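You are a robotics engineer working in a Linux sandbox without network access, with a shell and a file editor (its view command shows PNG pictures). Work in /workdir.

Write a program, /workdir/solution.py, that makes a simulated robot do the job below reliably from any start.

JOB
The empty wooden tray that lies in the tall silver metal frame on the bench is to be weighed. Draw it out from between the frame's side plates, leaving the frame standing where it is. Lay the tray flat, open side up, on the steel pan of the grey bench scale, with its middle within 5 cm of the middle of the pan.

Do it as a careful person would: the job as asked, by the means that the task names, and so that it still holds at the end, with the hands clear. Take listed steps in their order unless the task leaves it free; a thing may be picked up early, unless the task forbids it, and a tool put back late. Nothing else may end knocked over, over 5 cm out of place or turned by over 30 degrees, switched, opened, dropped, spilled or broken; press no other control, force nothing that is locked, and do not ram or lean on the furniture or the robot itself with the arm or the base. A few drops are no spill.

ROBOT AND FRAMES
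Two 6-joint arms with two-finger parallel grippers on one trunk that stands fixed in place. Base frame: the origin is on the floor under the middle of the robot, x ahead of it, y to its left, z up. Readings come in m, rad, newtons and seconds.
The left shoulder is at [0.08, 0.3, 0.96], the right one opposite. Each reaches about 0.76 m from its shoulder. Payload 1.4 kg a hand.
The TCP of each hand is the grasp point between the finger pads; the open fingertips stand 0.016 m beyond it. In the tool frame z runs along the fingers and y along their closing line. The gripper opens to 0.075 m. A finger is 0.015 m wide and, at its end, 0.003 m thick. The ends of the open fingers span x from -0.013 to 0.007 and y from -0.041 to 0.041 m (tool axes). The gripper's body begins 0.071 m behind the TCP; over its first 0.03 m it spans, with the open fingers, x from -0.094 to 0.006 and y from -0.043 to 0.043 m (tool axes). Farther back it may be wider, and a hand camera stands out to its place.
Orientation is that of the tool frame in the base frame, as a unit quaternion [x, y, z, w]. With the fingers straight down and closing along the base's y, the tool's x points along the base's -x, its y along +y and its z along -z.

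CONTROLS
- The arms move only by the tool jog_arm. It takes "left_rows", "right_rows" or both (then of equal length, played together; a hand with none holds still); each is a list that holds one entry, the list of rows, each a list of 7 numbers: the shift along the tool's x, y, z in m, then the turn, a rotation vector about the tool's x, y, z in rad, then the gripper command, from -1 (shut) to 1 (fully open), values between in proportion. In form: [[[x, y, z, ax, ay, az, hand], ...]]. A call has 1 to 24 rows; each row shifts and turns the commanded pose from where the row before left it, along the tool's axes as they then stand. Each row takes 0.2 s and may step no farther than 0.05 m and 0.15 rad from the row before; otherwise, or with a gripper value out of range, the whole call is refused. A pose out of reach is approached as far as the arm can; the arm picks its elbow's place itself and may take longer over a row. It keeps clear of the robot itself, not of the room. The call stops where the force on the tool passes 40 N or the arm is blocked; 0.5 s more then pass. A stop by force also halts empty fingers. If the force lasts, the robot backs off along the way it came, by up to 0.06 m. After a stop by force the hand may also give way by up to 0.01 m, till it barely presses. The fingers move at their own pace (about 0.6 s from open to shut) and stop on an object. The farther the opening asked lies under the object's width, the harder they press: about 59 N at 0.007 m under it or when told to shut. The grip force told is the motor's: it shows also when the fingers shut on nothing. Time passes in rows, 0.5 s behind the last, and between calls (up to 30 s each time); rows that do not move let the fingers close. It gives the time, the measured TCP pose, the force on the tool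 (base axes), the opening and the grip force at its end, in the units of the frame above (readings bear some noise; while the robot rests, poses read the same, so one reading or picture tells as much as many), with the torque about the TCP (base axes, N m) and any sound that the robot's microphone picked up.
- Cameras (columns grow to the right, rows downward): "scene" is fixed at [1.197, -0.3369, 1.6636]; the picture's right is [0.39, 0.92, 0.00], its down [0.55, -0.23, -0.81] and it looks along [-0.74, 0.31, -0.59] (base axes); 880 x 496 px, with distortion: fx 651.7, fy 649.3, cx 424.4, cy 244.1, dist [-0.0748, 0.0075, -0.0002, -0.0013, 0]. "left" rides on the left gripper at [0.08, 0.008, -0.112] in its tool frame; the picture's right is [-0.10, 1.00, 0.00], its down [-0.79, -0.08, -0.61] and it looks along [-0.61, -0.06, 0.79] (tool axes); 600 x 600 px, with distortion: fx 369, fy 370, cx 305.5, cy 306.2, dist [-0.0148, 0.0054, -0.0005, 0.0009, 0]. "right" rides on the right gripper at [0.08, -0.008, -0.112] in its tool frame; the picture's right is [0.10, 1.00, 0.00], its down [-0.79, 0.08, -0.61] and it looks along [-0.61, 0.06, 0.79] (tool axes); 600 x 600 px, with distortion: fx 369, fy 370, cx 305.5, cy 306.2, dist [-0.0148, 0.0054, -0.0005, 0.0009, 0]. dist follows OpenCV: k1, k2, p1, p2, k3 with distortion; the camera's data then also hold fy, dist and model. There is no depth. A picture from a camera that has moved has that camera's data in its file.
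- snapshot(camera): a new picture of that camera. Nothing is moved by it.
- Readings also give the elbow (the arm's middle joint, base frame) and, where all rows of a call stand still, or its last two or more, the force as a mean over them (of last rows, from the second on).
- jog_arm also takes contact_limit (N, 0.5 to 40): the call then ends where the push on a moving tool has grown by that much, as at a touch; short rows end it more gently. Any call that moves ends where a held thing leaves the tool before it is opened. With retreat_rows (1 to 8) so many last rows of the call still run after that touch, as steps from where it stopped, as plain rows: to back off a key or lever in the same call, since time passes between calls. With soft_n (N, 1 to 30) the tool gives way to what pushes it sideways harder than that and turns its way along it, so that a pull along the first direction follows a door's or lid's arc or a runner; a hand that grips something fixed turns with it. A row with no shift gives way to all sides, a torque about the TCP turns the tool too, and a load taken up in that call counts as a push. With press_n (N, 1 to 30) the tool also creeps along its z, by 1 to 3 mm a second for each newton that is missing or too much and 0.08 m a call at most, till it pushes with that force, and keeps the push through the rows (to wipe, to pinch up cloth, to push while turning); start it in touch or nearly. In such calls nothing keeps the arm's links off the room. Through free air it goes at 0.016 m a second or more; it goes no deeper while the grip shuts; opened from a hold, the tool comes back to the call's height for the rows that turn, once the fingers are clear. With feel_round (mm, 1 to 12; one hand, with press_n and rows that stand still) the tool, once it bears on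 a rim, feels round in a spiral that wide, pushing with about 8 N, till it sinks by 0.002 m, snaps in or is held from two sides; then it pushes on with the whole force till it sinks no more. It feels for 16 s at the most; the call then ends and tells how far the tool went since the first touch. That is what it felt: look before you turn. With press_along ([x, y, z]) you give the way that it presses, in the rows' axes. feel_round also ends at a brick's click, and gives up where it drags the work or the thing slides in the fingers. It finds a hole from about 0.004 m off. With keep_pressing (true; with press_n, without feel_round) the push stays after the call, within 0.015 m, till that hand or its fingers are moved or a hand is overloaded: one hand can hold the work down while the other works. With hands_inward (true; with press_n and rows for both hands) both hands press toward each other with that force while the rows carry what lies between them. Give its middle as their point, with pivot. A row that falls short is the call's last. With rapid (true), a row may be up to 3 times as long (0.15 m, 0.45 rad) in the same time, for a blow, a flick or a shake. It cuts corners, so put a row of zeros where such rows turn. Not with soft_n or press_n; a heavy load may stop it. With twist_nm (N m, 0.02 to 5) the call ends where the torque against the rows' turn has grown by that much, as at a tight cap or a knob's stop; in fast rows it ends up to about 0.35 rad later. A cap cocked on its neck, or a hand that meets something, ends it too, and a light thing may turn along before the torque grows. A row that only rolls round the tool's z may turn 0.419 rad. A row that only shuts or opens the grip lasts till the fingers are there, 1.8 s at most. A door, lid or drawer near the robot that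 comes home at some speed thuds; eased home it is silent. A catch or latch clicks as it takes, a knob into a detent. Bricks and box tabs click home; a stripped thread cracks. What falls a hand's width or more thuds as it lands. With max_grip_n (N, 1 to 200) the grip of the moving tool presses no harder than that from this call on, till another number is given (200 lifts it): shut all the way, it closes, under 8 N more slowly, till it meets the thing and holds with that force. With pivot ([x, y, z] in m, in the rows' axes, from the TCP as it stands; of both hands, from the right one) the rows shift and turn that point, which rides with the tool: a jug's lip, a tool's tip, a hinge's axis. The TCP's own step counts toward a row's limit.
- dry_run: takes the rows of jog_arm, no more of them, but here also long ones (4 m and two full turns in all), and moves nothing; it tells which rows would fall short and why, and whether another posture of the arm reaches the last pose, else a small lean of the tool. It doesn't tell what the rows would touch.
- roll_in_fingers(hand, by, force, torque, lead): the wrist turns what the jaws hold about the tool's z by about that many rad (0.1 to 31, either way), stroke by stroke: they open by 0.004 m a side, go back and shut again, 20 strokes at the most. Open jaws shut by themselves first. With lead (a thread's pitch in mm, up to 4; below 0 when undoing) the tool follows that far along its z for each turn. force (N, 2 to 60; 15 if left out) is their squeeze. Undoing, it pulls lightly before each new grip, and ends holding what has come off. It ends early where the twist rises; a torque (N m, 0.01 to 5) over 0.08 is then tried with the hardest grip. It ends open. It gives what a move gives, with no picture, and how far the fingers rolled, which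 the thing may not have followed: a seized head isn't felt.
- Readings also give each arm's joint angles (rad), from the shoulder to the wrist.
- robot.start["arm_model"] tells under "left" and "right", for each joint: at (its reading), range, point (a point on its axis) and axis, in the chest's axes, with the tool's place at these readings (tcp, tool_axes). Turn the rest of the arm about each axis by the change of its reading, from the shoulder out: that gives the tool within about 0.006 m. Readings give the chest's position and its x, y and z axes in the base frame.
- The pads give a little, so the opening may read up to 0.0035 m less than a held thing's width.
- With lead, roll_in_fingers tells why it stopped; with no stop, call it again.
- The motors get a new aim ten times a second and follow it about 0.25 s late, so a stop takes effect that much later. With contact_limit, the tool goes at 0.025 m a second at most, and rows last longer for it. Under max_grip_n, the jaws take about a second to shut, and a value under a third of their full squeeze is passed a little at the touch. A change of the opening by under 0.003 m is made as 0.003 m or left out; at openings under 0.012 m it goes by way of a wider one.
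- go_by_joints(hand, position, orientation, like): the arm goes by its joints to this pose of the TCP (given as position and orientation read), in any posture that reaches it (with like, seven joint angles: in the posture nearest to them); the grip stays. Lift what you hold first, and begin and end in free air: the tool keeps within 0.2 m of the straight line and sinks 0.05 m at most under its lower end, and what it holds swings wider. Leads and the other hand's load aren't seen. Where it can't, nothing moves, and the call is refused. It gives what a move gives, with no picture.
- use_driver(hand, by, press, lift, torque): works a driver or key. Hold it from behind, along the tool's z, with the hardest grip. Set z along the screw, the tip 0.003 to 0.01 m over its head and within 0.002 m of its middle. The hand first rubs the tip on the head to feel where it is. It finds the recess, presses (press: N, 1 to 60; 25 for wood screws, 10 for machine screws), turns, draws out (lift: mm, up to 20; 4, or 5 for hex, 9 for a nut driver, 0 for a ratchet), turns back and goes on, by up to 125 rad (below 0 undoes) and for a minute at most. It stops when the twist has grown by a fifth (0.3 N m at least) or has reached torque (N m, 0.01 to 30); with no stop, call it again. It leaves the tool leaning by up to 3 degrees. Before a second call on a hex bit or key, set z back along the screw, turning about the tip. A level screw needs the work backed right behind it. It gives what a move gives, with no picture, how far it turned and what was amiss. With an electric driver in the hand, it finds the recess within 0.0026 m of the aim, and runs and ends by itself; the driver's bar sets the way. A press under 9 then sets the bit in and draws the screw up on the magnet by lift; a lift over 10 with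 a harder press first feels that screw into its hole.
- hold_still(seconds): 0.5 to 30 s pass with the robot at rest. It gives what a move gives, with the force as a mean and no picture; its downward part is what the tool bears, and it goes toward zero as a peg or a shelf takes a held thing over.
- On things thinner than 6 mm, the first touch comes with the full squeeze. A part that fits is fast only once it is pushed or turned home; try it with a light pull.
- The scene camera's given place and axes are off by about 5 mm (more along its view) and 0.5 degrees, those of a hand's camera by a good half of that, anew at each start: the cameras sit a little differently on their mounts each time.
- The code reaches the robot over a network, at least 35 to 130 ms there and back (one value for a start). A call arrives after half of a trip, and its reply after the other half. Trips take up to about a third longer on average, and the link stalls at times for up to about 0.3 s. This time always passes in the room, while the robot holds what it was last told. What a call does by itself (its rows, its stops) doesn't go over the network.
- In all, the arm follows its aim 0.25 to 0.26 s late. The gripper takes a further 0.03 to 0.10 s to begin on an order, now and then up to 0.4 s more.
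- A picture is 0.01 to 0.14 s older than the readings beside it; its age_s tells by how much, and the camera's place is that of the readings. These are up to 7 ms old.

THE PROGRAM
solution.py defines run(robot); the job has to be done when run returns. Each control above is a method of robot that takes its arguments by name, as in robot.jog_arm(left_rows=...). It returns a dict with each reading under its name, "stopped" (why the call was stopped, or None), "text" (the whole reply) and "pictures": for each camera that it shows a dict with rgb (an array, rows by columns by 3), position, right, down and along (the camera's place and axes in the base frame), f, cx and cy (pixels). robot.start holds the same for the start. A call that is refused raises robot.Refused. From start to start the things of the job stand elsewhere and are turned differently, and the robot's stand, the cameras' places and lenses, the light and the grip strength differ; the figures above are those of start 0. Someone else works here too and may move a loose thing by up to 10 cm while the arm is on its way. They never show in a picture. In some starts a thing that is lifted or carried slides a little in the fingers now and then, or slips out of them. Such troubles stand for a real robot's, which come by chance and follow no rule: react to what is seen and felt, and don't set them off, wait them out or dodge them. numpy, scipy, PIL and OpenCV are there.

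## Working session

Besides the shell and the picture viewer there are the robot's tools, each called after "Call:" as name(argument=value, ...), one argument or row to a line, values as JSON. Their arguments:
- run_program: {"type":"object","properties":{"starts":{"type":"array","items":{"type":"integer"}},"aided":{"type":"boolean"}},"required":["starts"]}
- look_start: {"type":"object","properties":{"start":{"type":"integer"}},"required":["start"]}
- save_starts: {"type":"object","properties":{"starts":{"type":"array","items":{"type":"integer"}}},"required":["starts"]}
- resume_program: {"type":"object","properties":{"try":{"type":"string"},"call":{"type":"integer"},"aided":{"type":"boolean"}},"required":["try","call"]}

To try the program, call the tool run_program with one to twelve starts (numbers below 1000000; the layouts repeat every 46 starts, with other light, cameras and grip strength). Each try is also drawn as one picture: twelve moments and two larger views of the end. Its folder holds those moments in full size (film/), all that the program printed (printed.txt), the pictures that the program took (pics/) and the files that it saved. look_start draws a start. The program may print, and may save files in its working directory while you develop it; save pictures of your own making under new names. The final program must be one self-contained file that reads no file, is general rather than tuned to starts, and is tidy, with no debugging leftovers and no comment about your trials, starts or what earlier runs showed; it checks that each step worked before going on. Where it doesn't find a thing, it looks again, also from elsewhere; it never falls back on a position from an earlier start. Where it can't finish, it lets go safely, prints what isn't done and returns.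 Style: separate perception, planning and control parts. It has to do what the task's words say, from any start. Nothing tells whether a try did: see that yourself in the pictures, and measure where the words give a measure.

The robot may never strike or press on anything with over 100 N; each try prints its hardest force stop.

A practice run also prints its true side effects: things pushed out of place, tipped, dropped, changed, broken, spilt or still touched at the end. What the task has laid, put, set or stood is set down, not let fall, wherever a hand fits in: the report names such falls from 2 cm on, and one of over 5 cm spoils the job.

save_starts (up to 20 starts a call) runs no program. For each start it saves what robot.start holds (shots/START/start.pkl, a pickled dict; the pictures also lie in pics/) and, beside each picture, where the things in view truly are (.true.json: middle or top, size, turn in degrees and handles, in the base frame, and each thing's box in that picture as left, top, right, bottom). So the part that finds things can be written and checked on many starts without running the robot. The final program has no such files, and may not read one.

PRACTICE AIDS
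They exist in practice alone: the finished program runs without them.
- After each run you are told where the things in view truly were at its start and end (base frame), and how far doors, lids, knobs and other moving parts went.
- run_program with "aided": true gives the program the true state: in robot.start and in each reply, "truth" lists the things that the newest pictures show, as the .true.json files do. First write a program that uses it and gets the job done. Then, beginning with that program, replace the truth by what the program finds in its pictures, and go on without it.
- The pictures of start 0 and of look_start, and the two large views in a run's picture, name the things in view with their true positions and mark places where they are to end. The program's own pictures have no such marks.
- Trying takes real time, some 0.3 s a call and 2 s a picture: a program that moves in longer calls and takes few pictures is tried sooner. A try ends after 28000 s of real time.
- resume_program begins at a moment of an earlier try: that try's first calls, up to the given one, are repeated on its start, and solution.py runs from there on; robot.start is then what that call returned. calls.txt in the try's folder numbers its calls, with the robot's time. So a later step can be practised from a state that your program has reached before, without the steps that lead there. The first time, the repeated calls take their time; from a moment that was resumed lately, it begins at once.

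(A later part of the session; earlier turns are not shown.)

View /workdir/runs/042_start115/film.png

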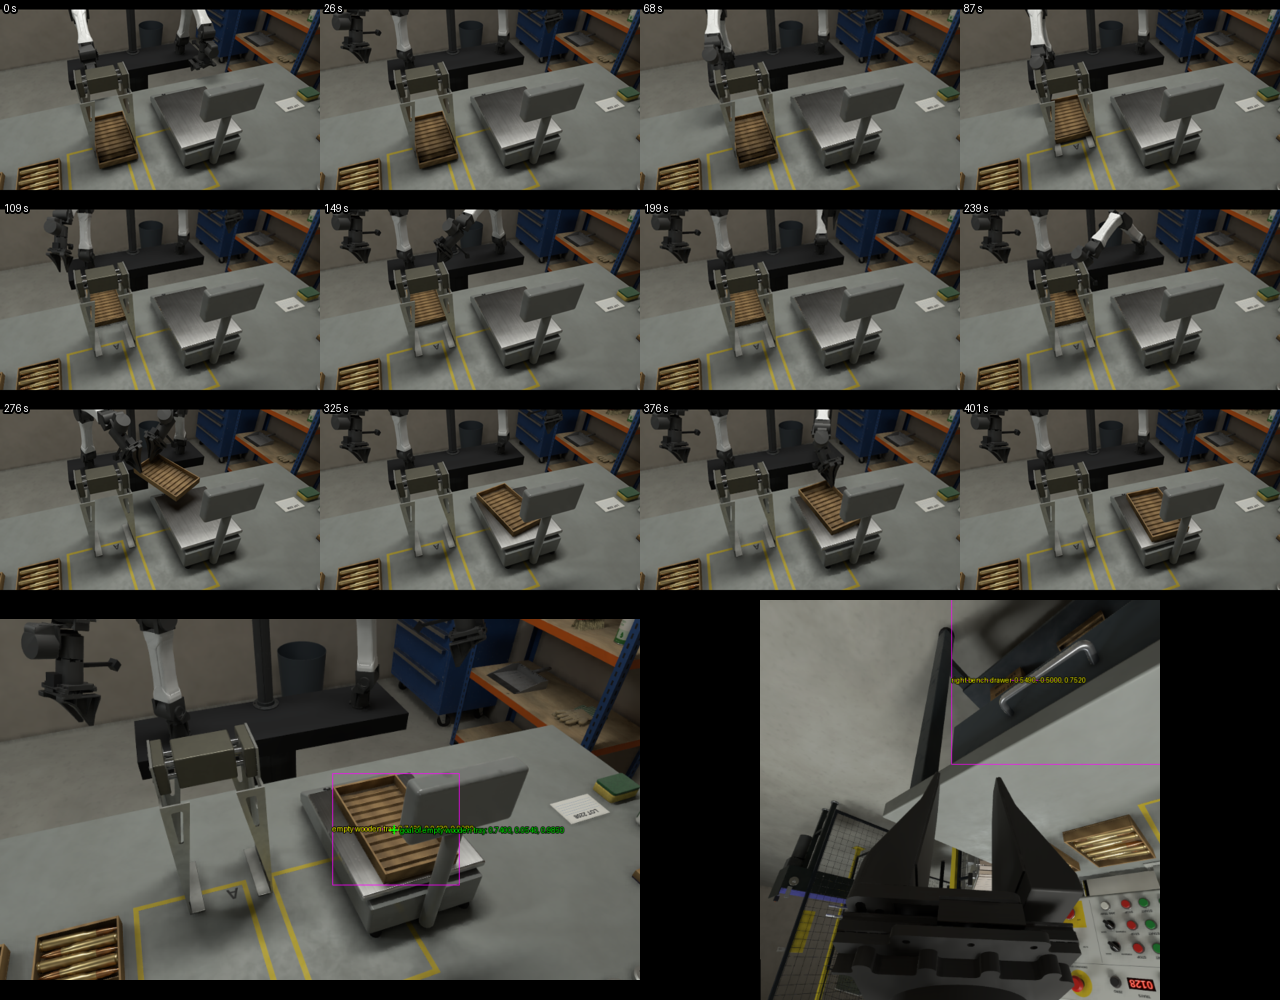

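```bash
cd /workdir/dev; wc -l parts/*.py; cat mk.sh; cat parts/b_perc.py
```

```text
  190 parts/a_geom.py
  478 parts/b_perc.py
  458 parts/c_plan.py
  190 parts/d_ctrl.py
  332 parts/e_job.py
 1648 total
#!/bin/bash
cd /workdir/dev
if [ "$1" = final ]; then cat parts/*.py | grep -v '# DEBUG$' > ../solution.py; else cat parts/*.py fault.py dbg.py > ../solution.py; fi
python3 -m py_compile ../solution.py && wc -l ../solution.py


# ======================================================================================
# Perception
# ======================================================================================

WOOD_OUTLINE, RIM_CREASE, ANY_EDGE = 0, 1, 2
MOVED = 0.02                   # a thing that is seen this far from its place has been moved

# A fitted place, the share of its marks that lie on an edge, and how many more do so than by chance.
Found = collections.namedtuple("Found", "place share evidence")
# Where the things are: poses in the base frame, None for what has not been found.
Layout = collections.namedtuple("Layout", "frame scale tray")


def strongest(fits):
    return max(fits, key=lambda found: found.evidence)


class Picture:
    """A picture without its lens distortion, with maps of brightness and of wood colour."""

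    def __init__(self, data, correction=np.eye(4)):
        self.focal = np.array([data["f"], data.get("fy", data["f"])], float)
        self.centre = np.array([data["cx"], data["cy"]], float)
        lens = np.array([[self.focal[0], 0, self.centre[0]], [0, self.focal[1], self.centre[1]], [0, 0, 1]])
        rgb = np.asarray(data["rgb"], np.float32)
        self.height, self.width = rgb.shape[:2]
        maps = cv2.initUndistortRectifyMap(lens, np.asarray(data.get("dist", np.zeros(5)), float), None, lens,
                                           (self.width, self.height), cv2.CV_32FC1)
        rgb = cv2.GaussianBlur(cv2.remap(rgb, *maps, cv2.INTER_LINEAR, borderMode=cv2.BORDER_REPLICATE), (0, 0), 0.8)
        self.pose = correction @ pose(data["position"], Rotation.from_matrix(
            np.array([data["right"], data["down"], data["along"]], float).T).as_matrix())
        self.rgb = self._balanced(rgb)
        self.light = np.log(self.rgb.mean(axis=2) + 12.0)
        self.wood = self._wood_colour(self.rgb)

    @staticmethod
    def _balanced(rgb):
        """The picture with its grey surfaces made neutral and of middle brightness."""
        some = rgb[::4, ::4].reshape(-1, 3) + 1.0
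        level = some.mean(axis=1)
        some = some[(level > np.percentile(level, 35)) & (level < 235)]
        warmth = np.log(some[:, 0] / some[:, 2])
        grey = np.median(some[warmth < np.percentile(warmth, 20) + 0.2], axis=0)
        return (rgb * (115.0 / grey)).astype(np.float32)

    @staticmethod
    def _wood_colour(rgb):
        """0 to 1: orange-brown, as against grey, yellow tape and red or orange paint."""
        red, green, blue = np.log(rgb + 4.0).transpose(2, 0, 1)
        warmth = red - blue
        hue = (red - green) / np.maximum(warmth, 0.3)
        return (np.clip((warmth - 0.18) / 0.42, 0, 1) * np.clip((hue - 0.14) / 0.1, 0, 1)
                * np.clip((0.72 - hue) / 0.1, 0, 1)).astype(np.float32)

    def project(self, points):
        """Pixels of points given in the camera's axes."""
        return points[..., :2] / np.maximum(points[..., 2:], 0.02) * self.focal + self.centre

    def shows(self, pixels, border=4):
        return ((pixels[..., 0] > border) & (pixels[..., 0] < self.width - 1 - border)
                & (pixels[..., 1] > border) & (pixels[..., 1] < self.height - 1 - border))

    def edge_maps(self, kind, slack):
        """For 16 directions, 0 to 1: a step up that way within about `slack` pixels."""
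        source, full = (self.wood, 0.1) if kind == WOOD_OUTLINE else (self.light, 0.035)
        source = cv2.GaussianBlur(source, (0, 0), 0.8)
        gx, gy = (cv2.Sobel(source, cv2.CV_32F, *order) / 8 for order in ((1, 0), (0, 1)))
        disc = cv2.getStructuringElement(cv2.MORPH_ELLIPSE, (2 * slack + 1, 2 * slack + 1))
        maps = []
        for angle in np.arange(16) * np.pi / 8:
            c, s = float(np.cos(angle)), float(np.sin(angle))
            step = gx * c + gy * s
            step = np.abs(step) if kind == ANY_EDGE else step
            step = np.clip((step - 1.8 * np.abs(gy * c - gx * s)) / full, 0, 1)
            maps.append(cv2.GaussianBlur(cv2.dilate(step, disc), (0, 0), 0.3 + 0.6 * slack))
        maps = np.array(maps)
        return maps - 0.5 * maps.mean(axis=0)


def lookup(image, pixels):
    flat = pixels.reshape(len(pixels), -1, 2).astype(np.float32)
    return cv2.remap(image, flat[..., 0], flat[..., 1], cv2.INTER_LINEAR,
                     borderMode=cv2.BORDER_REPLICATE).reshape(pixels.shape[:-1])


class Marks:
    """Points on a thing's edges: place, edge direction, the way to the bright or wooden side, kind."""

    def __init__(self, lines, spacing):
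        rows = [np.r_[a + t * (b - a), (b - a) / np.linalg.norm(b - a), inward, kind]
                for a, b, inward, kind in lines
                for n in [max(2, int(round(np.linalg.norm(b - a) / spacing)))]
                for t in (np.arange(n) + 0.5) / n]
        self.table = np.array(rows).reshape(-1, 10)

    points = property(lambda self: self.table[:, :3])
    kinds = property(lambda self: self.table[:, 9].astype(int))

    def keep(self, chosen):
        self.table = self.table[chosen]
        return self

    def in_picture(self, picture, seen_as):
        """Pixels and unit normals (to the bright or wooden side) for a pose in the camera's axes."""
        here, along, inward = (picture.project(apply(seen_as, self.points + 1e-3 * step))
                               for step in (0.0, self.table[:, 3:6], self.table[:, 6:9]))
        normal = (along - here)[:, ::-1] * (1, -1)
        normal /= np.linalg.norm(normal, axis=1, keepdims=True) + 1e-12
        return here, normal * np.where((normal * (inward - here)).sum(axis=1) < 0, -1, 1)[:, None]


def worth(pixels, normals, kinds):
    """What each mark counts for: metal edges that fall together in the picture share their evidence."""
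    if ANY_EDGE not in kinds:
        return np.ones(len(kinds))
    apart = pixels[:, None] - pixels
    across = (apart * normals).sum(axis=2) ** 2
    along = (apart ** 2).sum(axis=2) - across
    return 2 / (np.exp(-across / 8 - along / 128) * (normals @ normals.T) ** 8).sum(axis=1).clip(1)


def hidden(solids, place, eye, points, grown):
    """Which points (base frame) the solids of a thing at this place hide from the eye."""
    back = inverse(place)
    eye, points = apply(back, eye), apply(back, points)
    return np.any([solid.hides(eye, points, grown) for solid in solids], axis=0)


def tray_lines(eye):
    """The tray's outline and the creases beside its bright rim, for an eye given in its own axes."""
    lines, up = [], np.array([0, 0, 1.0])
    for a, b, one, two in TRAY_BLOCK.edges:
        facing = [normal @ (eye - a) > 0 for normal in (one, two)]
        if facing[0] != facing[1]:
            lines.append((a, b, -(one + two), WOOD_OUTLINE))
        elif facing[0] and max(one[2], two[2]) > 0.5:
            lines.append((a, b, up - one - two, RIM_CREASE))
    for a, b, one, two in box(*[(-h, h) for h in TRAY_HALF - (TRAY_WALL, TRAY_WALL, 0)]).edges:
        outward = one + two - up
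        if max(one[2], two[2]) > 0.5 and eye[2] > a[2] and outward @ (eye - a) < -0.02:
            lines.append((a, b, outward, RIM_CREASE))
    return lines


def solid_lines(solids, eye, outline_only=False):
    """The longer edges of solids that are turned toward the eye."""
    return [(a, b, -(one + two), ANY_EDGE) for solid in solids for a, b, one, two in solid.edges
            for facing in [int(one @ (eye - a) > 0) + int(two @ (eye - a) > 0)]
            if np.linalg.norm(b - a) > 0.025 and (facing == 1 or facing == 2 and not outline_only)]


def scale_lines(eye):
    return solid_lines(SCALE[:3], eye) + solid_lines([SCALE[3], SCALE_SCREEN], eye, outline_only=True)


class Model:
    """What a thing should look like from a given place."""

    def __init__(self, solids, lines, spacing, kind, spread):
        self.solids, self.lines, self.spacing, self.kind, self.spread = solids, lines, spacing, kind, spread

    def marks(self, place, camera, others=(), coarseness=1.0):
        """The marks in view; others are (solids, place, margin) of things that may hide them."""
        eye = camera[:3, 3]
        marks = Marks(self.lines(apply(inverse(place), eye)), self.spacing * coarseness)
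        points = apply(place, marks.points)
        covered = hidden(self.solids, place, eye, points, -0.0004)
        for solids, where, margin in others:
            covered |= hidden(solids, where, eye, points, margin)
        return marks.keep(~covered)

    def main_marks(self, place, camera, others, coarseness):
        """Fewer marks, of the model's own kind only, for a search."""
        marks = self.marks(place, camera, others, coarseness)
        return marks.keep(marks.kinds == self.kind)


LEVEL_SPREAD = (0.03, 0.03, 0.003, 0.008, 0.008, 0.15)
TRAY_MODEL = Model(TRAY, tray_lines, 0.005, WOOD_OUTLINE, LEVEL_SPREAD)
FRAME_MODEL = Model(FRAME, lambda eye: solid_lines(FRAME, eye), 0.012, ANY_EDGE, LEVEL_SPREAD)
SCALE_MODEL = Model(SCALE, scale_lines, 0.012, ANY_EDGE, (0.03, 0.03, 0.004, 0.008, 0.02, 0.15))


def edge_scores(picture, maps, marks, seen_as, trials):
    """Sum of the edge evidence at the marks for each of many poses near `seen_as` (camera axes)."""
    middles, normals = marks.in_picture(picture, seen_as)
    weights = worth(middles, normals, marks.kinds)
    direction = np.round(np.arctan2(normals[:, 1], normals[:, 0]) / (np.pi / 8)).astype(int) % 16
    trials = trials.astype(np.float32)
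    points = marks.points.astype(np.float32) @ trials[:, :3, :3].transpose(0, 2, 1) + trials[:, None, :3, 3]
    pixels = picture.project(points)
    inside = picture.shows(pixels, 2)
    column, row = (np.where(inside, pixels[..., k] + 0.5, 0).astype(np.int32) for k in (0, 1))
    return (maps[direction, row, column] * inside) @ weights


def find_steps(picture, pixels, normals, kinds, reach):
    """For each mark, how far along its normal the likeliest step lies, and how clear that is (0 to 1)."""
    offsets = np.arange(-reach - 1, reach + 1.01, 0.5)
    tangents = normals[:, ::-1] * (1, -1)
    grid = (pixels[:, None, None] + offsets[None, :, None, None] * normals[:, None, None]
            + np.array([-2.0, 0.0, 2.0])[None, None, :, None] * tangents[:, None, None])
    light, wood = (lookup(image, grid).mean(axis=2) for image in (picture.light, picture.wood))
    light, wood = ((profile[:, 4:] - profile[:, :-4]) / 2 for profile in (light, wood))
    offsets = offsets[2:-2]
    kinds = kinds[:, None]
    strength = np.where(kinds == WOOD_OUTLINE, np.maximum(wood, 0) / 0.12,
                        np.where(kinds == RIM_CREASE, np.maximum(light, 0), np.abs(light)) / 0.05)
    peak = np.zeros_like(strength, bool)
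    peak[:, 1:-1] = (strength[:, 1:-1] >= strength[:, :-2]) & (strength[:, 1:-1] > strength[:, 2:])
    best = (np.minimum(strength, 1.3) * peak * np.exp(-0.5 * (offsets / (0.8 * reach)) ** 2)).argmax(axis=1)
    best = np.clip(best, 1, len(offsets) - 2)
    left, middle, right = (strength[np.arange(len(best)), best + k] for k in (-1, 0, 1))
    refine = np.clip(0.5 * (left - right) / np.minimum(left - 2 * middle + right, -1e-6), -0.5, 0.5)
    clear = np.clip((middle - 0.2) / 0.6, 0, 1) * peak[np.arange(len(best)), best]
    return offsets[best] + 0.5 * refine, clear


def change_to(other, place, pivot):
    """The shift and the turn, in a pivot's axes, that bring a thing from one place to another."""
    step = inverse(pivot) @ other @ inverse(place) @ pivot
    return np.r_[step[:3, 3], turn_vector(step[:3, :3])]


def fit(picture, model, place, spread, others, start=None, pivot=None, reaches=(8, 5, 3, 3, 2)):
    """Move a thing till its edges lie on those of the picture.

    `place` is where it is expected, `spread` how sure that is (shifts in m and turns in rad, in
    the axes of the pose `pivot`), `start` where to begin. `others` gives, for a place of the
    thing, what may hide it.
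    """
    pivot = place if pivot is None else pivot
    to_camera, own = inverse(picture.pose), inverse(pivot) @ place

    def moved(change):
        return pivot @ pose(change[:3], turn(change[3:])) @ own

    change = np.zeros(6) if start is None else change_to(start, place, pivot)
    stiffness = np.diag(1.0 / np.asarray(spread, float) ** 2)
    for reach in reaches:
        now = moved(change)
        marks = model.marks(now, picture.pose, others(now))
        pixels, normals = marks.in_picture(picture, to_camera @ now)
        inside = picture.shows(pixels) & (apply(to_camera @ now, marks.points)[:, 2] > 0.03)
        if inside.sum() < 12:
            return Found(now, 0.0, 0.0)
        marks, pixels, normals = marks.keep(inside), pixels[inside], normals[inside]
        offsets, clear = find_steps(picture, pixels, normals, marks.kinds, reach)
        goals, counts = (pixels * normals).sum(axis=1) + offsets, worth(pixels, normals, marks.kinds)

        def misses(trial):
            return (picture.project(apply(to_camera @ moved(trial), marks.points)) * normals).sum(axis=1) - goals

        slopes = np.array([(misses(change + 1e-5 * unit) - misses(change)) / 1e-5 for unit in np.eye(6)]).T
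        for _ in range(5):
            miss = misses(change)
            weights = counts * clear / (1 + (miss / (0.4 * reach)) ** 2) ** 2 / 2.0 ** 2
            change = change - np.linalg.solve(slopes.T @ (slopes * weights[:, None]) + stiffness,
                                              slopes.T @ (weights * miss) + stiffness @ change)
    pixels, normals = marks.in_picture(picture, to_camera @ moved(change))
    agreed = []
    for aside in (0, -11, -7, 7, 11):
        offsets, clear = find_steps(picture, pixels + aside * normals, normals, marks.kinds, 2)
        agreed.append(clear * (np.abs(offsets) < 1.3))
    beyond_chance = agreed[0] - np.mean(agreed[1:], axis=0)
    return Found(moved(change), float(np.average(agreed[0], weights=counts)), float(counts @ beyond_chance))


def search_flat(picture, model, height, xs, ys, yaws, others, count):
    """The best few separate places for a thing standing level, by a sweep over a grid."""
    to_camera, maps = inverse(picture.pose), picture.edge_maps(model.kind, 2)
    scores = np.zeros((len(xs), len(ys), len(yaws)))
    patches = [np.array_split(np.arange(len(axis)), max(1, int(np.ptp(axis) / 0.25))) for axis in (xs, ys)]
    for rows, columns, k in itertools.product(*patches, range(len(yaws))):
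        place = flat_pose(xs[rows].mean(), ys[columns].mean(), height, yaws[k])
        marks = model.main_marks(place, picture.pose, others, 2.0)
        trials = np.tile(place, (len(rows) * len(columns), 1, 1))
        trials[:, :2, 3] = list(itertools.product(xs[rows], ys[columns]))
        patch = edge_scores(picture, maps, marks, to_camera @ place, to_camera @ trials)
        scores[rows[0]:rows[-1] + 1, columns[0]:columns[-1] + 1, k] = patch.reshape(len(rows), len(columns))
    places = []
    for _ in range(count):
        i, j, k = np.unravel_index(scores.argmax(), scores.shape)
        places.append(flat_pose(xs[i], ys[j], height, yaws[k]))
        scores[np.ix_(np.abs(xs - xs[i]) < 0.02, np.abs(ys - ys[j]) < 0.02, np.abs(yaws - yaws[k]) < 0.2)] = -np.inf
    return places


def fit_flat(picture, model, place, others, start=None):
    return fit(picture, model, place, model.spread, lambda _: others, start, reaches=(6, 4, 3, 2))


def locate_flat(picture, model, middle, extent, others, count=6):
    """The best fit of a level thing within an extent (x, y, yaw) either side of a pose."""
    x, y, height = middle[:3, 3]
    xs, ys, yaws = (centre + step * np.arange(-round(size / step), round(size / step) + 1) for centre, size, step
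                    in zip((x, y, yaw_of(middle)), extent, (0.01, 0.01, np.radians(5))))
    best = strongest(fit_flat(picture, model, place, others)
                     for place in search_flat(picture, model, height, xs, ys, yaws, others, count))
    scatter = np.minimum(model.spread, np.repeat((0.008, 0.04), 3))
    for change in np.random.default_rng(0).normal(size=(14, 6)) * scatter:
        start = best.place @ pose(change[:3], turn(change[3:]))
        best = strongest([best, fit_flat(picture, model, levelled(start, height), others, start)])
    return best


def locate_near(picture, model, place, spread, pivot, others, tries=5):
    """The best fit, free in all six ways, of a thing that is expected near a place; arguments as for `fit`."""
    random, spread = np.random.default_rng(0), np.asarray(spread, float)
    to_camera, own = inverse(picture.pose), inverse(pivot) @ place
    all_maps = {slack: picture.edge_maps(model.kind, slack) for slack in (7, 3)}

    def places(changes):
        steps = np.tile(np.eye(4), (len(changes), 1, 1))
        steps[:, :3, :3], steps[:, :3, 3] = Rotation.from_rotvec(changes[:, 3:]).as_matrix(), changes[:, :3]
        return pivot @ steps @ own

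    def ranked(changes, slack, near):
        marks = model.main_marks(near, picture.pose, others(near), 1.5)
        scores = edge_scores(picture, all_maps[slack], marks, to_camera @ near, to_camera @ places(changes))
        return changes[np.argsort(0.5 * ((changes / spread) ** 2).sum(axis=1) - scores)]

    def merit(found):
        return found.evidence * found.share - 0.5 * ((change_to(found.place, place, pivot) / spread) ** 2).sum()

    def fits_from(changes):
        return [fit(picture, model, place, spread, others, start, pivot) for start in places(np.array(changes))]

    starts = [np.zeros(6)]
    for change in ranked(random.normal(size=(6000, 6)) * spread * 1.2, 7, place)[:tries]:
        for scatter, slack in ((0.4, 7), (0.25, 3), (0.12, 3)):
            nearby = np.r_[[change], change + random.normal(size=(700, 6)) * spread * scatter]
            change = ranked(nearby, slack, places(change[None])[0])[0]
        starts.append(change)
    best = max(fits_from(starts), key=merit)
    nearby = change_to(best.place, place, pivot) + random.normal(size=(tries, 6)) * spread * 0.25
    return max(best, *fits_from(nearby), key=merit)


def wood_cover(picture, place, others, border=-0.014):
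    """How much of what shows of a tray's top at this place, grown by a border, has the colour of wood."""
    xs, ys = (np.linspace(-1, 1, count) * (half + border) for half, count in zip(TRAY_HALF, (12, 7)))
    points = apply(place, list(itertools.product(xs, ys, [0.008])))
    pixels = picture.project(apply(inverse(picture.pose), points))
    seen = picture.shows(pixels)
    for solids, where, margin in others:
        seen &= ~hidden(solids, where, picture.pose[:3, 3], points, margin)
    return float(lookup(picture.wood, pixels[seen]).mean()) if seen.sum() > 5 else np.nan


def sight_tray(picture, place, spread, pivot, fixed, attached=()):
    """The tray's pose, in any attitude, or None if it doesn't show near the expected place.

    Of the things that may hide it, the attached ones are taken to be as far off their places as it is.
    """
    def others(trial):
        return fixed + [(solids, trial @ inverse(place) @ where, margin) for solids, where, margin in attached]

    found = locate_near(picture, TRAY_MODEL, place, spread, pivot, others)
    print("   sight", round(found.share, 2), round(found.evidence), found.place[:3, 3].round(3), np.degrees(turn_vector(found.place[:3, :3] @ place[:3, :3].T)).round(1), ((found.place - place)[:3, 3] * 1e3).round(1))  # DEBUG
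    sure = found.share > 0.55 and found.evidence > 50 or found.share > 0.75 and found.evidence > 20
    return found.place if sure else None


class Watch:
    """Keeps track of the frame, the scale and the tray in pictures that show the bench."""

    STANDING = {"frame": (FRAME_MODEL, BENCH_TOP), "scale": (SCALE_MODEL, BENCH_TOP + PAN_HEIGHT)}

    def __init__(self):
        self.places = {}

    @property
    def layout(self):
        """The places as last seen; a tray in the slot tells the frame's line better than its own edges."""
        frame, scale = (levelled(self.places[name], height) if name in self.places else None
                        for name, (_, height) in self.STANDING.items())
        tray = self.places.get("tray")
        if frame is not None and tray is not None and abs(tray[:3, 0] @ frame[:3, 0]) > 0.95:
            along, aside, _ = apply(inverse(tray), frame[:3, 3])
            if abs(along) < 0.13 and abs(aside) < 0.025:
                frame = levelled(tray @ pose((along, 0, 0)), BENCH_TOP)
        if frame is not None and frame[0, 0] < 0:
            frame = frame @ flat_pose(0, 0, 0, np.pi)
        return Layout(frame, scale, tray)

    def survey(self, picture, others, names=Layout._fields):
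        """Search the bench for the named things; gives the names of those that don't show."""
        missing = []
        for name in names:
            place = self._find(name, picture, others, widely=True)
            if place is None:
                missing.append(name)
            else:
                self.places[name] = place
        return missing

    def has_moved(self, name, picture, others):
        """Whether a thing now shows beside its known place, which is then given up for the new one."""
        place = self._find(name, picture, others, widely=False)
        print("   ", name, "moved by", None if place is None else ((place - self.places[name])[:3, 3] * 1e3).round(1))  # DEBUG
        moved = place is not None and gap_between(place, self.places[name])[0] > MOVED
        if moved:
            self.places[name] = place
        return moved

    def righted(self, picture, others, missing):
        """A hand camera's picture, its pose put right by the standing thing of sure place that shows best in it."""
        evidence, correction = 30, np.eye(4)
        for name, (model, _) in self.STANDING.items():
            if name not in missing:
                hiding = others + self.in_front_of(name)
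                found = locate_near(picture, model, self.places[name], np.repeat((0.008, 0.05), 3), picture.pose,
                                    lambda _: hiding, tries=12)
                print("   righted by", name, round(found.share, 2), round(found.evidence), np.round(gap_between(found.place, self.places[name]), 3))  # DEBUG
                if found.share > 0.42 and found.evidence > evidence:
                    evidence, correction = found.evidence, self.places[name] @ inverse(found.place)
        picture.pose = correction @ picture.pose
        return picture

    def in_front_of(self, name):
        """The other known things, as they may hide the named one."""
        shapes = {"frame": FRAME if name == "tray" else [FRAME_BLOCK], "scale": SCALE}
        return [(solids, self.places[other], 0.002) for other, solids in shapes.items()
                if other != name and other in self.places]

    def _find(self, name, picture, others, widely):
        others = others + self.in_front_of(name)
        if name == "tray":
            return self._find_tray(picture, others)
        return self._find_standing(name, picture, others, widely)

    def _find_standing(self, name, picture, others, widely):
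        """The frame or the scale: where it last stood, near there, or anywhere on the bench."""
        (model, height), fits = self.STANDING[name], []
        if name in self.places:
            last = levelled(self.places[name], height)
            same = fit_flat(picture, model, last, others)
            near = locate_flat(picture, model, last, (0.12, 0.12, 0.35), others, 4)
            found = same if same.evidence > 0.75 * near.evidence else near
            if found.share > 0.42 and found.evidence > 22:
                fits.append(found)
        for swing in (0.7, np.pi) if widely else ():
            found = locate_flat(picture, model, pose((0.62, 0.05, height)), (0.33, 0.65, swing), others, 8)
            if found.share > 0.42 and found.evidence > 35:
                fits.append(found)
            if fits:
                break
        return strongest(fits).place if fits else None

    def _inside_scale(self, tray):
        """Whether a tray at this place would reach into the scale's housing, as no real one does."""
        corners = apply(shifted(tray, (0, 0, 0.03)), TRAY_BLOCK.corners)
        return "scale" in self.places and SCALE[1].distance(apply(inverse(self.places["scale"]), corners)).min() < -0.02

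    def _find_tray(self, picture, others):
        """The tray lying level in the frame, on the pan, or on the bench near where it was last."""
        searches = {"frame": (LEDGE_HEIGHT, (0.12, 0.03, 0.17)), "scale": (PAN_HEIGHT, (0.12, 0.12, np.pi / 2)),
                    "tray": (0.0, (0.15, 0.15, np.pi / 2))}
        fits = []
        for name, (support, extent) in searches.items():
            if name in self.places:
                height = BENCH_TOP + support + TRAY_HALF[2]
                found = locate_flat(picture, TRAY_MODEL, levelled(self.places[name], height), extent, others, 4)
                print("   tray fit", found.place[:3, 3].round(3), round(found.share, 2), round(found.evidence), round(wood_cover(picture, found.place, others), 2))  # DEBUG
                if (found.share > 0.4 and found.evidence > 30 and wood_cover(picture, found.place, others) > 0.4
                        and not self._inside_scale(found.place)):
                    fits.append(found._replace(place=levelled(found.place, height)))
        if not fits:
            return None
        place = max(fits, key=lambda found: found.share).place
        if "frame" in self.places:
            along, aside, _ = apply(inverse(self.places["frame"]), place[:3, 3])
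            if abs(along) < FRAME_HALF[0] + TRAY_HALF[0] / 2 and abs(aside) < 0.03:
                return levelled(place, BENCH_TOP + LEDGE_HEIGHT + TRAY_HALF[2])
        return place
```

```bash
cd /workdir/dev; cat parts/a_geom.py parts/d_ctrl.py
```

```text
"""Draw the empty tray out of the metal frame and lay it on the pan of the bench scale.

Parts: geometry (poses and the shapes of the things), perception (model edges fitted to the
pictures), planning (arm kinematics, clearances, choice of grasp), control (one class for each
hand) and the job, which puts them together and checks each step.
"""
import collections
import itertools

import cv2
import numpy as np
from scipy.spatial import ConvexHull
from scipy.spatial.transform import Rotation

# ======================================================================================
# Geometry
# ======================================================================================

BENCH_TOP = 0.88
TRAY_HALF = np.array([0.125, 0.073, 0.0135])
TRAY_WALL = 0.005
LEDGE_HEIGHT = 0.004           # the frame's ledges hold the tray this far over the bench
FRAME_HALF = np.array([0.066, 0.082])
FRAME_HEIGHT = 0.33
PAN_HALF = np.array([0.143, 0.123])
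PAN_HEIGHT = 0.105
FINGERS_DOWN = np.diag([-1.0, 1.0, -1.0])


def turn(vector):
    """Rotation matrix of a rotation vector."""
    return cv2.Rodrigues(np.asarray(vector, float))[0]


def turn_vector(matrix):
    return Rotation.from_matrix(matrix).as_rotvec()


def pose(position=(0, 0, 0), rotation=None):
    matrix = np.eye(4)
    matrix[:3, 3] = position
    if rotation is not None:
        matrix[:3, :3] = rotation
    return matrix


def flat_pose(x, y, z, yaw):
    return pose((x, y, z), turn((0, 0, yaw)))


def inverse(matrix):
    return pose(-matrix[:3, :3].T @ matrix[:3, 3], matrix[:3, :3].T)


def apply(matrix, points):
    return np.asarray(points, float) @ matrix[:3, :3].T + matrix[:3, 3]


def shifted(matrix, shift):
    return pose(matrix[:3, 3] + shift, matrix[:3, :3])


def yaw_of(matrix):
    return float(np.arctan2(matrix[1, 0], matrix[0, 0]))


def levelled(place, height):
    return flat_pose(place[0, 3], place[1, 3], height, yaw_of(place))


def gap_between(first, second):
    """Distance and angle between two poses."""
    return (float(np.linalg.norm(second[:3, 3] - first[:3, 3])),
            float(np.linalg.norm(turn_vector(second[:3, :3] @ first[:3, :3].T))))


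def blend(first, second, part):
    """The pose that lies this part of the straight way from one pose to another."""
    swing = turn_vector(second[:3, :3] @ first[:3, :3].T)
    return pose(first[:3, 3] + part * (second[:3, 3] - first[:3, 3]), turn(part * swing) @ first[:3, :3])


class Bias:
    """What the readings of a tool's pose are off by: nothing, until it has been seen."""

    def __init__(self):
        self.forget()

    def forget(self):
        self.offset, self.twist, self.known = np.zeros(3), np.eye(3), False

    def learn(self, read, seen):
        self.offset, self.twist, self.known = seen[:3, 3] - read[:3, 3], seen[:3, :3] @ read[:3, :3].T, True

    def true_pose(self, read):
        return pose(read[:3, 3] + self.offset, self.twist @ read[:3, :3])

    def read_poses(self, tools):
        reads = np.array(tools)
        reads[:, :3, :3], reads[:, :3, 3] = self.twist.T @ reads[:, :3, :3], reads[:, :3, 3] - self.offset
        return reads


class Solid:
    """A convex body, known by its faces and its edges."""

    def __init__(self, corners):
        self.corners = np.asarray(corners, float)
        self.planes = np.unique(ConvexHull(self.corners).equations.round(7), axis=0)
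        self.edges = list(self._edges())

    def _edges(self):
        """Each edge as its two ends and the normals of the two faces that meet in it."""
        on_face = np.abs(self.corners @ self.planes[:, :3].T + self.planes[:, 3]) < 1e-5
        for i, j in itertools.combinations(range(len(self.corners)), 2):
            faces = np.flatnonzero(on_face[i] & on_face[j])
            if len(faces) == 2:
                yield self.corners[i], self.corners[j], self.planes[faces[0], :3], self.planes[faces[1], :3]

    def distance(self, points):
        """How far points lie outside (a lower bound near the edges); below 0 inside."""
        return (points @ self.planes[:, :3].T + self.planes[:, 3]).max(axis=-1)

    def hides(self, eye, points, grown):
        """Which points lie behind this body, grown by a margin, as seen from the eye."""
        at_eye = self.planes[:, :3] @ eye + self.planes[:, 3] - grown
        rate = (points - eye) @ self.planes[:, :3].T
        crossing = -at_eye / np.where(np.abs(rate) < 1e-12, 1e-12, rate)
        enters = np.where(rate <= -1e-12, crossing, 0.0).max(axis=1)
        leaves = np.where(rate > -1e-12, crossing, 1.0).min(axis=1)
        return np.maximum(enters, 0.0) < np.minimum(leaves, 1.0)


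def box(xs, ys, zs):
    return Solid(list(itertools.product(xs, ys, zs)))


def column(middle, radius, zs):
    return Solid([(middle[0] + radius * np.cos(angle), middle[1] + radius * np.sin(angle), z)
                  for angle in np.arange(12) * np.pi / 6 for z in zs])


def tray_solids():
    """Walls and ribbed floor, about the tray's middle, x along its length."""
    a, b, h = TRAY_HALF
    solids = [box((-a, a), (-b, b), (-h, -0.004))]
    for s in (1, -1):
        solids.append(box((-a, a), (s * b, s * (b - TRAY_WALL)), (-h, h)))
        solids.append(box((s * a, s * (a - TRAY_WALL)), (-b, b), (-h, h)))
    return solids


def frame_solids():
    """Head, side plates and their tapered flanges, about the middle of the foot, x along the slot."""
    a, b = FRAME_HALF
    solids = [box((-0.032, 0.032), (-0.046, 0.046), (0.277, FRAME_HEIGHT))]
    for s in (1, -1):
        solids.append(box((-0.04, 0.04), (s * 0.061, s * b), (0.275, FRAME_HEIGHT)))
        solids.append(box((-a, a), (s * (b - 0.005), s * b), (0.0, 0.273)))
        for e in (1, -1):
            outline = ((b, 0.03), (b - 0.005, 0.03), (b - 0.046, 0.273), (b, 0.273))
            solids.append(Solid([(e * x, s * y, z) for x in (a - 0.004, a) for y, z in outline]))
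    return solids


def scale_solids():
    """Pan, housing, display and its round post, about the middle of the pan's top, x toward the post."""
    a, b = PAN_HALF
    profile = ((-0.231, -0.09), (-0.231, -0.066), (-0.147, -0.016), (0.15, -0.016), (0.15, -0.09))
    return [box((-a, a), (-b, b), (-0.009, 0.0)),
            Solid([(x, y, z) for x, z in profile for y in (-0.12, 0.12)]),
            box((0.156, 0.186), (-0.088, 0.088), (0.159, 0.251)),
            column((0.172, 0.0), 0.014, (-0.09, 0.159))]


def gripper_solids(opening):
    """Body and flared fingers in the tool frame."""
    solids = [box((-0.094, 0.006), (-0.043, 0.043), (-0.16, -0.071))]
    for s in (1, -1):
        sections = (((-0.008, 0.007), 0.003, 0.016), ((-0.019, 0.008), 0.006, 0.0), ((-0.052, 0.011), 0.022, -0.05))
        solids.append(Solid([(x, s * (opening / 2 + y), z) for xs, thick, z in sections
                             for x in xs for y in (0, thick)]))
        solids.append(box((-0.088, 0.011), (s * opening / 2, s * (opening / 2 + 0.023)), (-0.072, -0.052)))
    return solids


TRAY, FRAME, SCALE = tray_solids(), frame_solids(), scale_solids()
SCALE_SCREEN = box((0.153, 0.156), (-0.076, 0.076), (0.172, 0.242))
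TRAY_BLOCK = box(*[(-h, h) for h in TRAY_HALF])
FRAME_BLOCK = box(*[(-h, h) for h in FRAME_HALF], (0.0, FRAME_HEIGHT))


# ======================================================================================
# Control
# ======================================================================================

BRISK, CAREFUL, SLOW = 0.03, 0.02, 0.01        # m for each row
SHUT, HALF_OPEN = -1.0, -0.1
MOST_ROWS = 24
MOST_RIGHTING = 0.07                           # rad by which a held tray's tilt is corrected in one move
STAR = 0.03 * np.r_[np.eye(3), -np.eye(3)]     # points round a tool; the wider, the more its turn is trusted


class Setback(Exception):
    """A step did not do what it was meant to do."""


class Drop(Setback):
    """The tray has left all fingers, at about this place."""

    def __init__(self, place):
        super().__init__("the tray slipped out of the fingers")
        self.place = place


class Drive:
    """Plays rows on one arm, or on both together, and keeps the newest readings."""

    def __init__(self, robot):
        self.robot, self.reading = robot, robot.start

    def play(self, rows):
        for first in range(0, max(map(len, rows.values())), MOST_ROWS):
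            try:
                self.reading = self.robot.jog_arm(**{f"{side}_rows": [own[first:first + MOST_ROWS]]
                                                     for side, own in rows.items()})
            except self.robot.Refused as refusal:
                raise Setback(f"a move was refused ({refusal})") from refusal
            if self.reading["stopped"]:
                raise Setback(f"a move {self.reading['stopped']}")


class Mover:
    """Something with a `pose` in the room that its `hands` move as one body."""

    def play(self, rows):
        self.drive.play(rows)

    def step_to(self, goal, pace):
        """One straight move by what lies between the present pose and the goal."""
        here = self.pose
        mounts = {hand: inverse(here) @ hand.pose for hand in self.hands}
        distance, angle = np.max([gap_between(here @ mount, goal @ mount) for mount in mounts.values()], axis=0)
        count = int(max(distance / pace, angle / (4 * pace))) + 1
        way = subdivided([here, goal], count)
        self.play({hand.side: hand.rows_through(way @ mount) for hand, mount in mounts.items()})

    def move_to(self, goal, pace):
        """A straight move, and a second one for what the soft joints left undone."""
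        self.step_to(goal, pace)
        distance, angle = gap_between(self.pose, goal)
        if distance > 0.003 or angle > 0.02:
            self.step_to(goal, pace)

    def set_fingers(self, value):
        for hand in self.hands:
            hand.fingers = value
        self.drive.play({hand.side: hand.rows_through([hand.pose] * 5) for hand in self.hands})


class Hand(Mover):
    """One tool, allowing for what its readings are off by."""

    def __init__(self, drive, side, bias):
        self.drive, self.side, self.bias, self.hands = drive, side, bias, [self]
        self.fingers = HALF_OPEN

    @property
    def read_pose(self):
        position, orientation = (self.drive.reading[f"{self.side}_{name}"] for name in ("position", "orientation"))
        return pose(position, Rotation.from_quat(orientation).as_matrix())

    @property
    def pose(self):
        """The best estimate of where the tool truly is."""
        return self.bias.true_pose(self.read_pose)

    @property
    def opening(self):
        return self.drive.reading[f"{self.side}_opening"]

    def rows_through(self, tools):
        reads = self.bias.read_poses(tools)
        changes = [inverse(one) @ other for one, other in zip(reads, reads[1:])]
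        return [[*map(float, np.r_[change[:3, 3], turn_vector(change[:3, :3])]), self.fingers] for change in changes]

    def pinch(self):
        """Shut the fingers; tells whether they hold something as thick as the tray's wall."""
        self.set_fingers(SHUT)
        return 0.001 < self.opening < TRAY_WALL + 0.002


class Load(Mover):
    """The tray while one hand or both hold it.

    It is moved as a level slab that lies as low as its lowest corner. `hang` is the tray's pose in
    that slab, `grips` are the tools' poses on the slab by side, and `lost` has the grip on the tray
    of a hand that slipped off while the other held on.
    """

    def __init__(self, drive, all_hands):
        self.drive, self.all_hands = drive, all_hands
        self.grips, self.lost, self.hang = {}, {}, np.eye(4)

    @property
    def hands(self):
        return [self.all_hands[side] for side in self.grips]

    @property
    def pose(self):
        """The slab's pose that suits all hands best."""
        own = np.concatenate([apply(grip, STAR) for grip in self.grips.values()])
        now = np.concatenate([apply(hand.pose, STAR) for hand in self.hands])
        rotation = Rotation.align_vectors(now - now.mean(axis=0), own - own.mean(axis=0))[0].as_matrix()
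        return pose(now.mean(axis=0) - rotation @ own.mean(axis=0), rotation)

    @property
    def tray(self):
        return self.pose @ self.hang

    @property
    def held_at(self):
        """The point of the slab that lies midway between the hands."""
        return np.mean([grip[:3, 3] for grip in self.grips.values()], axis=0)

    @property
    def height(self):
        return apply(self.pose, self.held_at)[2]

    def add(self, hand, tray):
        """This hand has closed on the tray, which is at this pose."""
        self.hang, self.lost = self.hang if self.grips else np.eye(4), {}
        self.grips[hand.side] = self.hang @ inverse(tray) @ hand.pose

    def is_seen_at(self, tray):
        """The tray has shifted in the fingers; the slab follows it but keeps its attitude to the hands."""
        shift = inverse(self.pose) @ tray
        back = inverse(levelled(shift, apply(shift, TRAY_BLOCK.corners)[:, 2].min() + TRAY_HALF[2]))
        self.grips, self.hang = {side: back @ grip for side, grip in self.grips.items()}, back @ shift

    def check(self):
        """Raise a setback if fingers have closed on nothing."""
        empty = [hand.side for hand in self.hands if hand.opening < 0.001]
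        if len(empty) == len(self.grips):
            place, self.grips, self.lost = self.tray, {}, {}
            raise Drop(place)
        for side in empty:
            self.lost = {side: inverse(self.hang) @ self.grips.pop(side)}
            raise Setback(f"the {side} hand slipped off the tray")

    def play(self, rows):
        try:
            self.drive.play(rows)
        finally:
            self.check()

    def step_to(self, goal, pace):
        """Laden arms may swing, so a tilt in their readings is put right only bit by bit, about the hands."""
        tilt = np.cross(self.pose[:3, :3].T @ goal[:3, 2], (0, 0, 1))
        remaining = turn(tilt * (1 - MOST_RIGHTING / max(MOST_RIGHTING, np.linalg.norm(tilt))))
        super().step_to(goal @ pose(self.held_at - remaining @ self.held_at, remaining), pace)

    def lower_until_borne(self, depth):
        """Go down in short steps till the hands no longer follow, then ease off to where the tray came to lie."""
        step, command, poses, heights = 0.007, self.pose, [self.pose], [self.height]
        while heights[0] - heights[-1] < depth:
            goal = shifted(poses[-1], (0, 0, -step))
            self.step_to(goal, step / 2)
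            command = command @ inverse(poses[-1]) @ goal
            poses.append(self.pose)
            heights.append(self.height)
            if len(heights) > 3 and heights[-4] - heights[-1] < step:
                print("   borne", ((heights[0] - np.array(heights)) * 1e3).round(1))  # DEBUG
                self.step_to(poses[-1] @ inverse(command) @ shifted(poses[-3], (0, 0, -step / 2)), step)
                return
        raise Setback("nothing took the tray's weight")

    def release(self):
        self.set_fingers(HALF_OPEN)
        self.grips, self.lost = {}, {}
```

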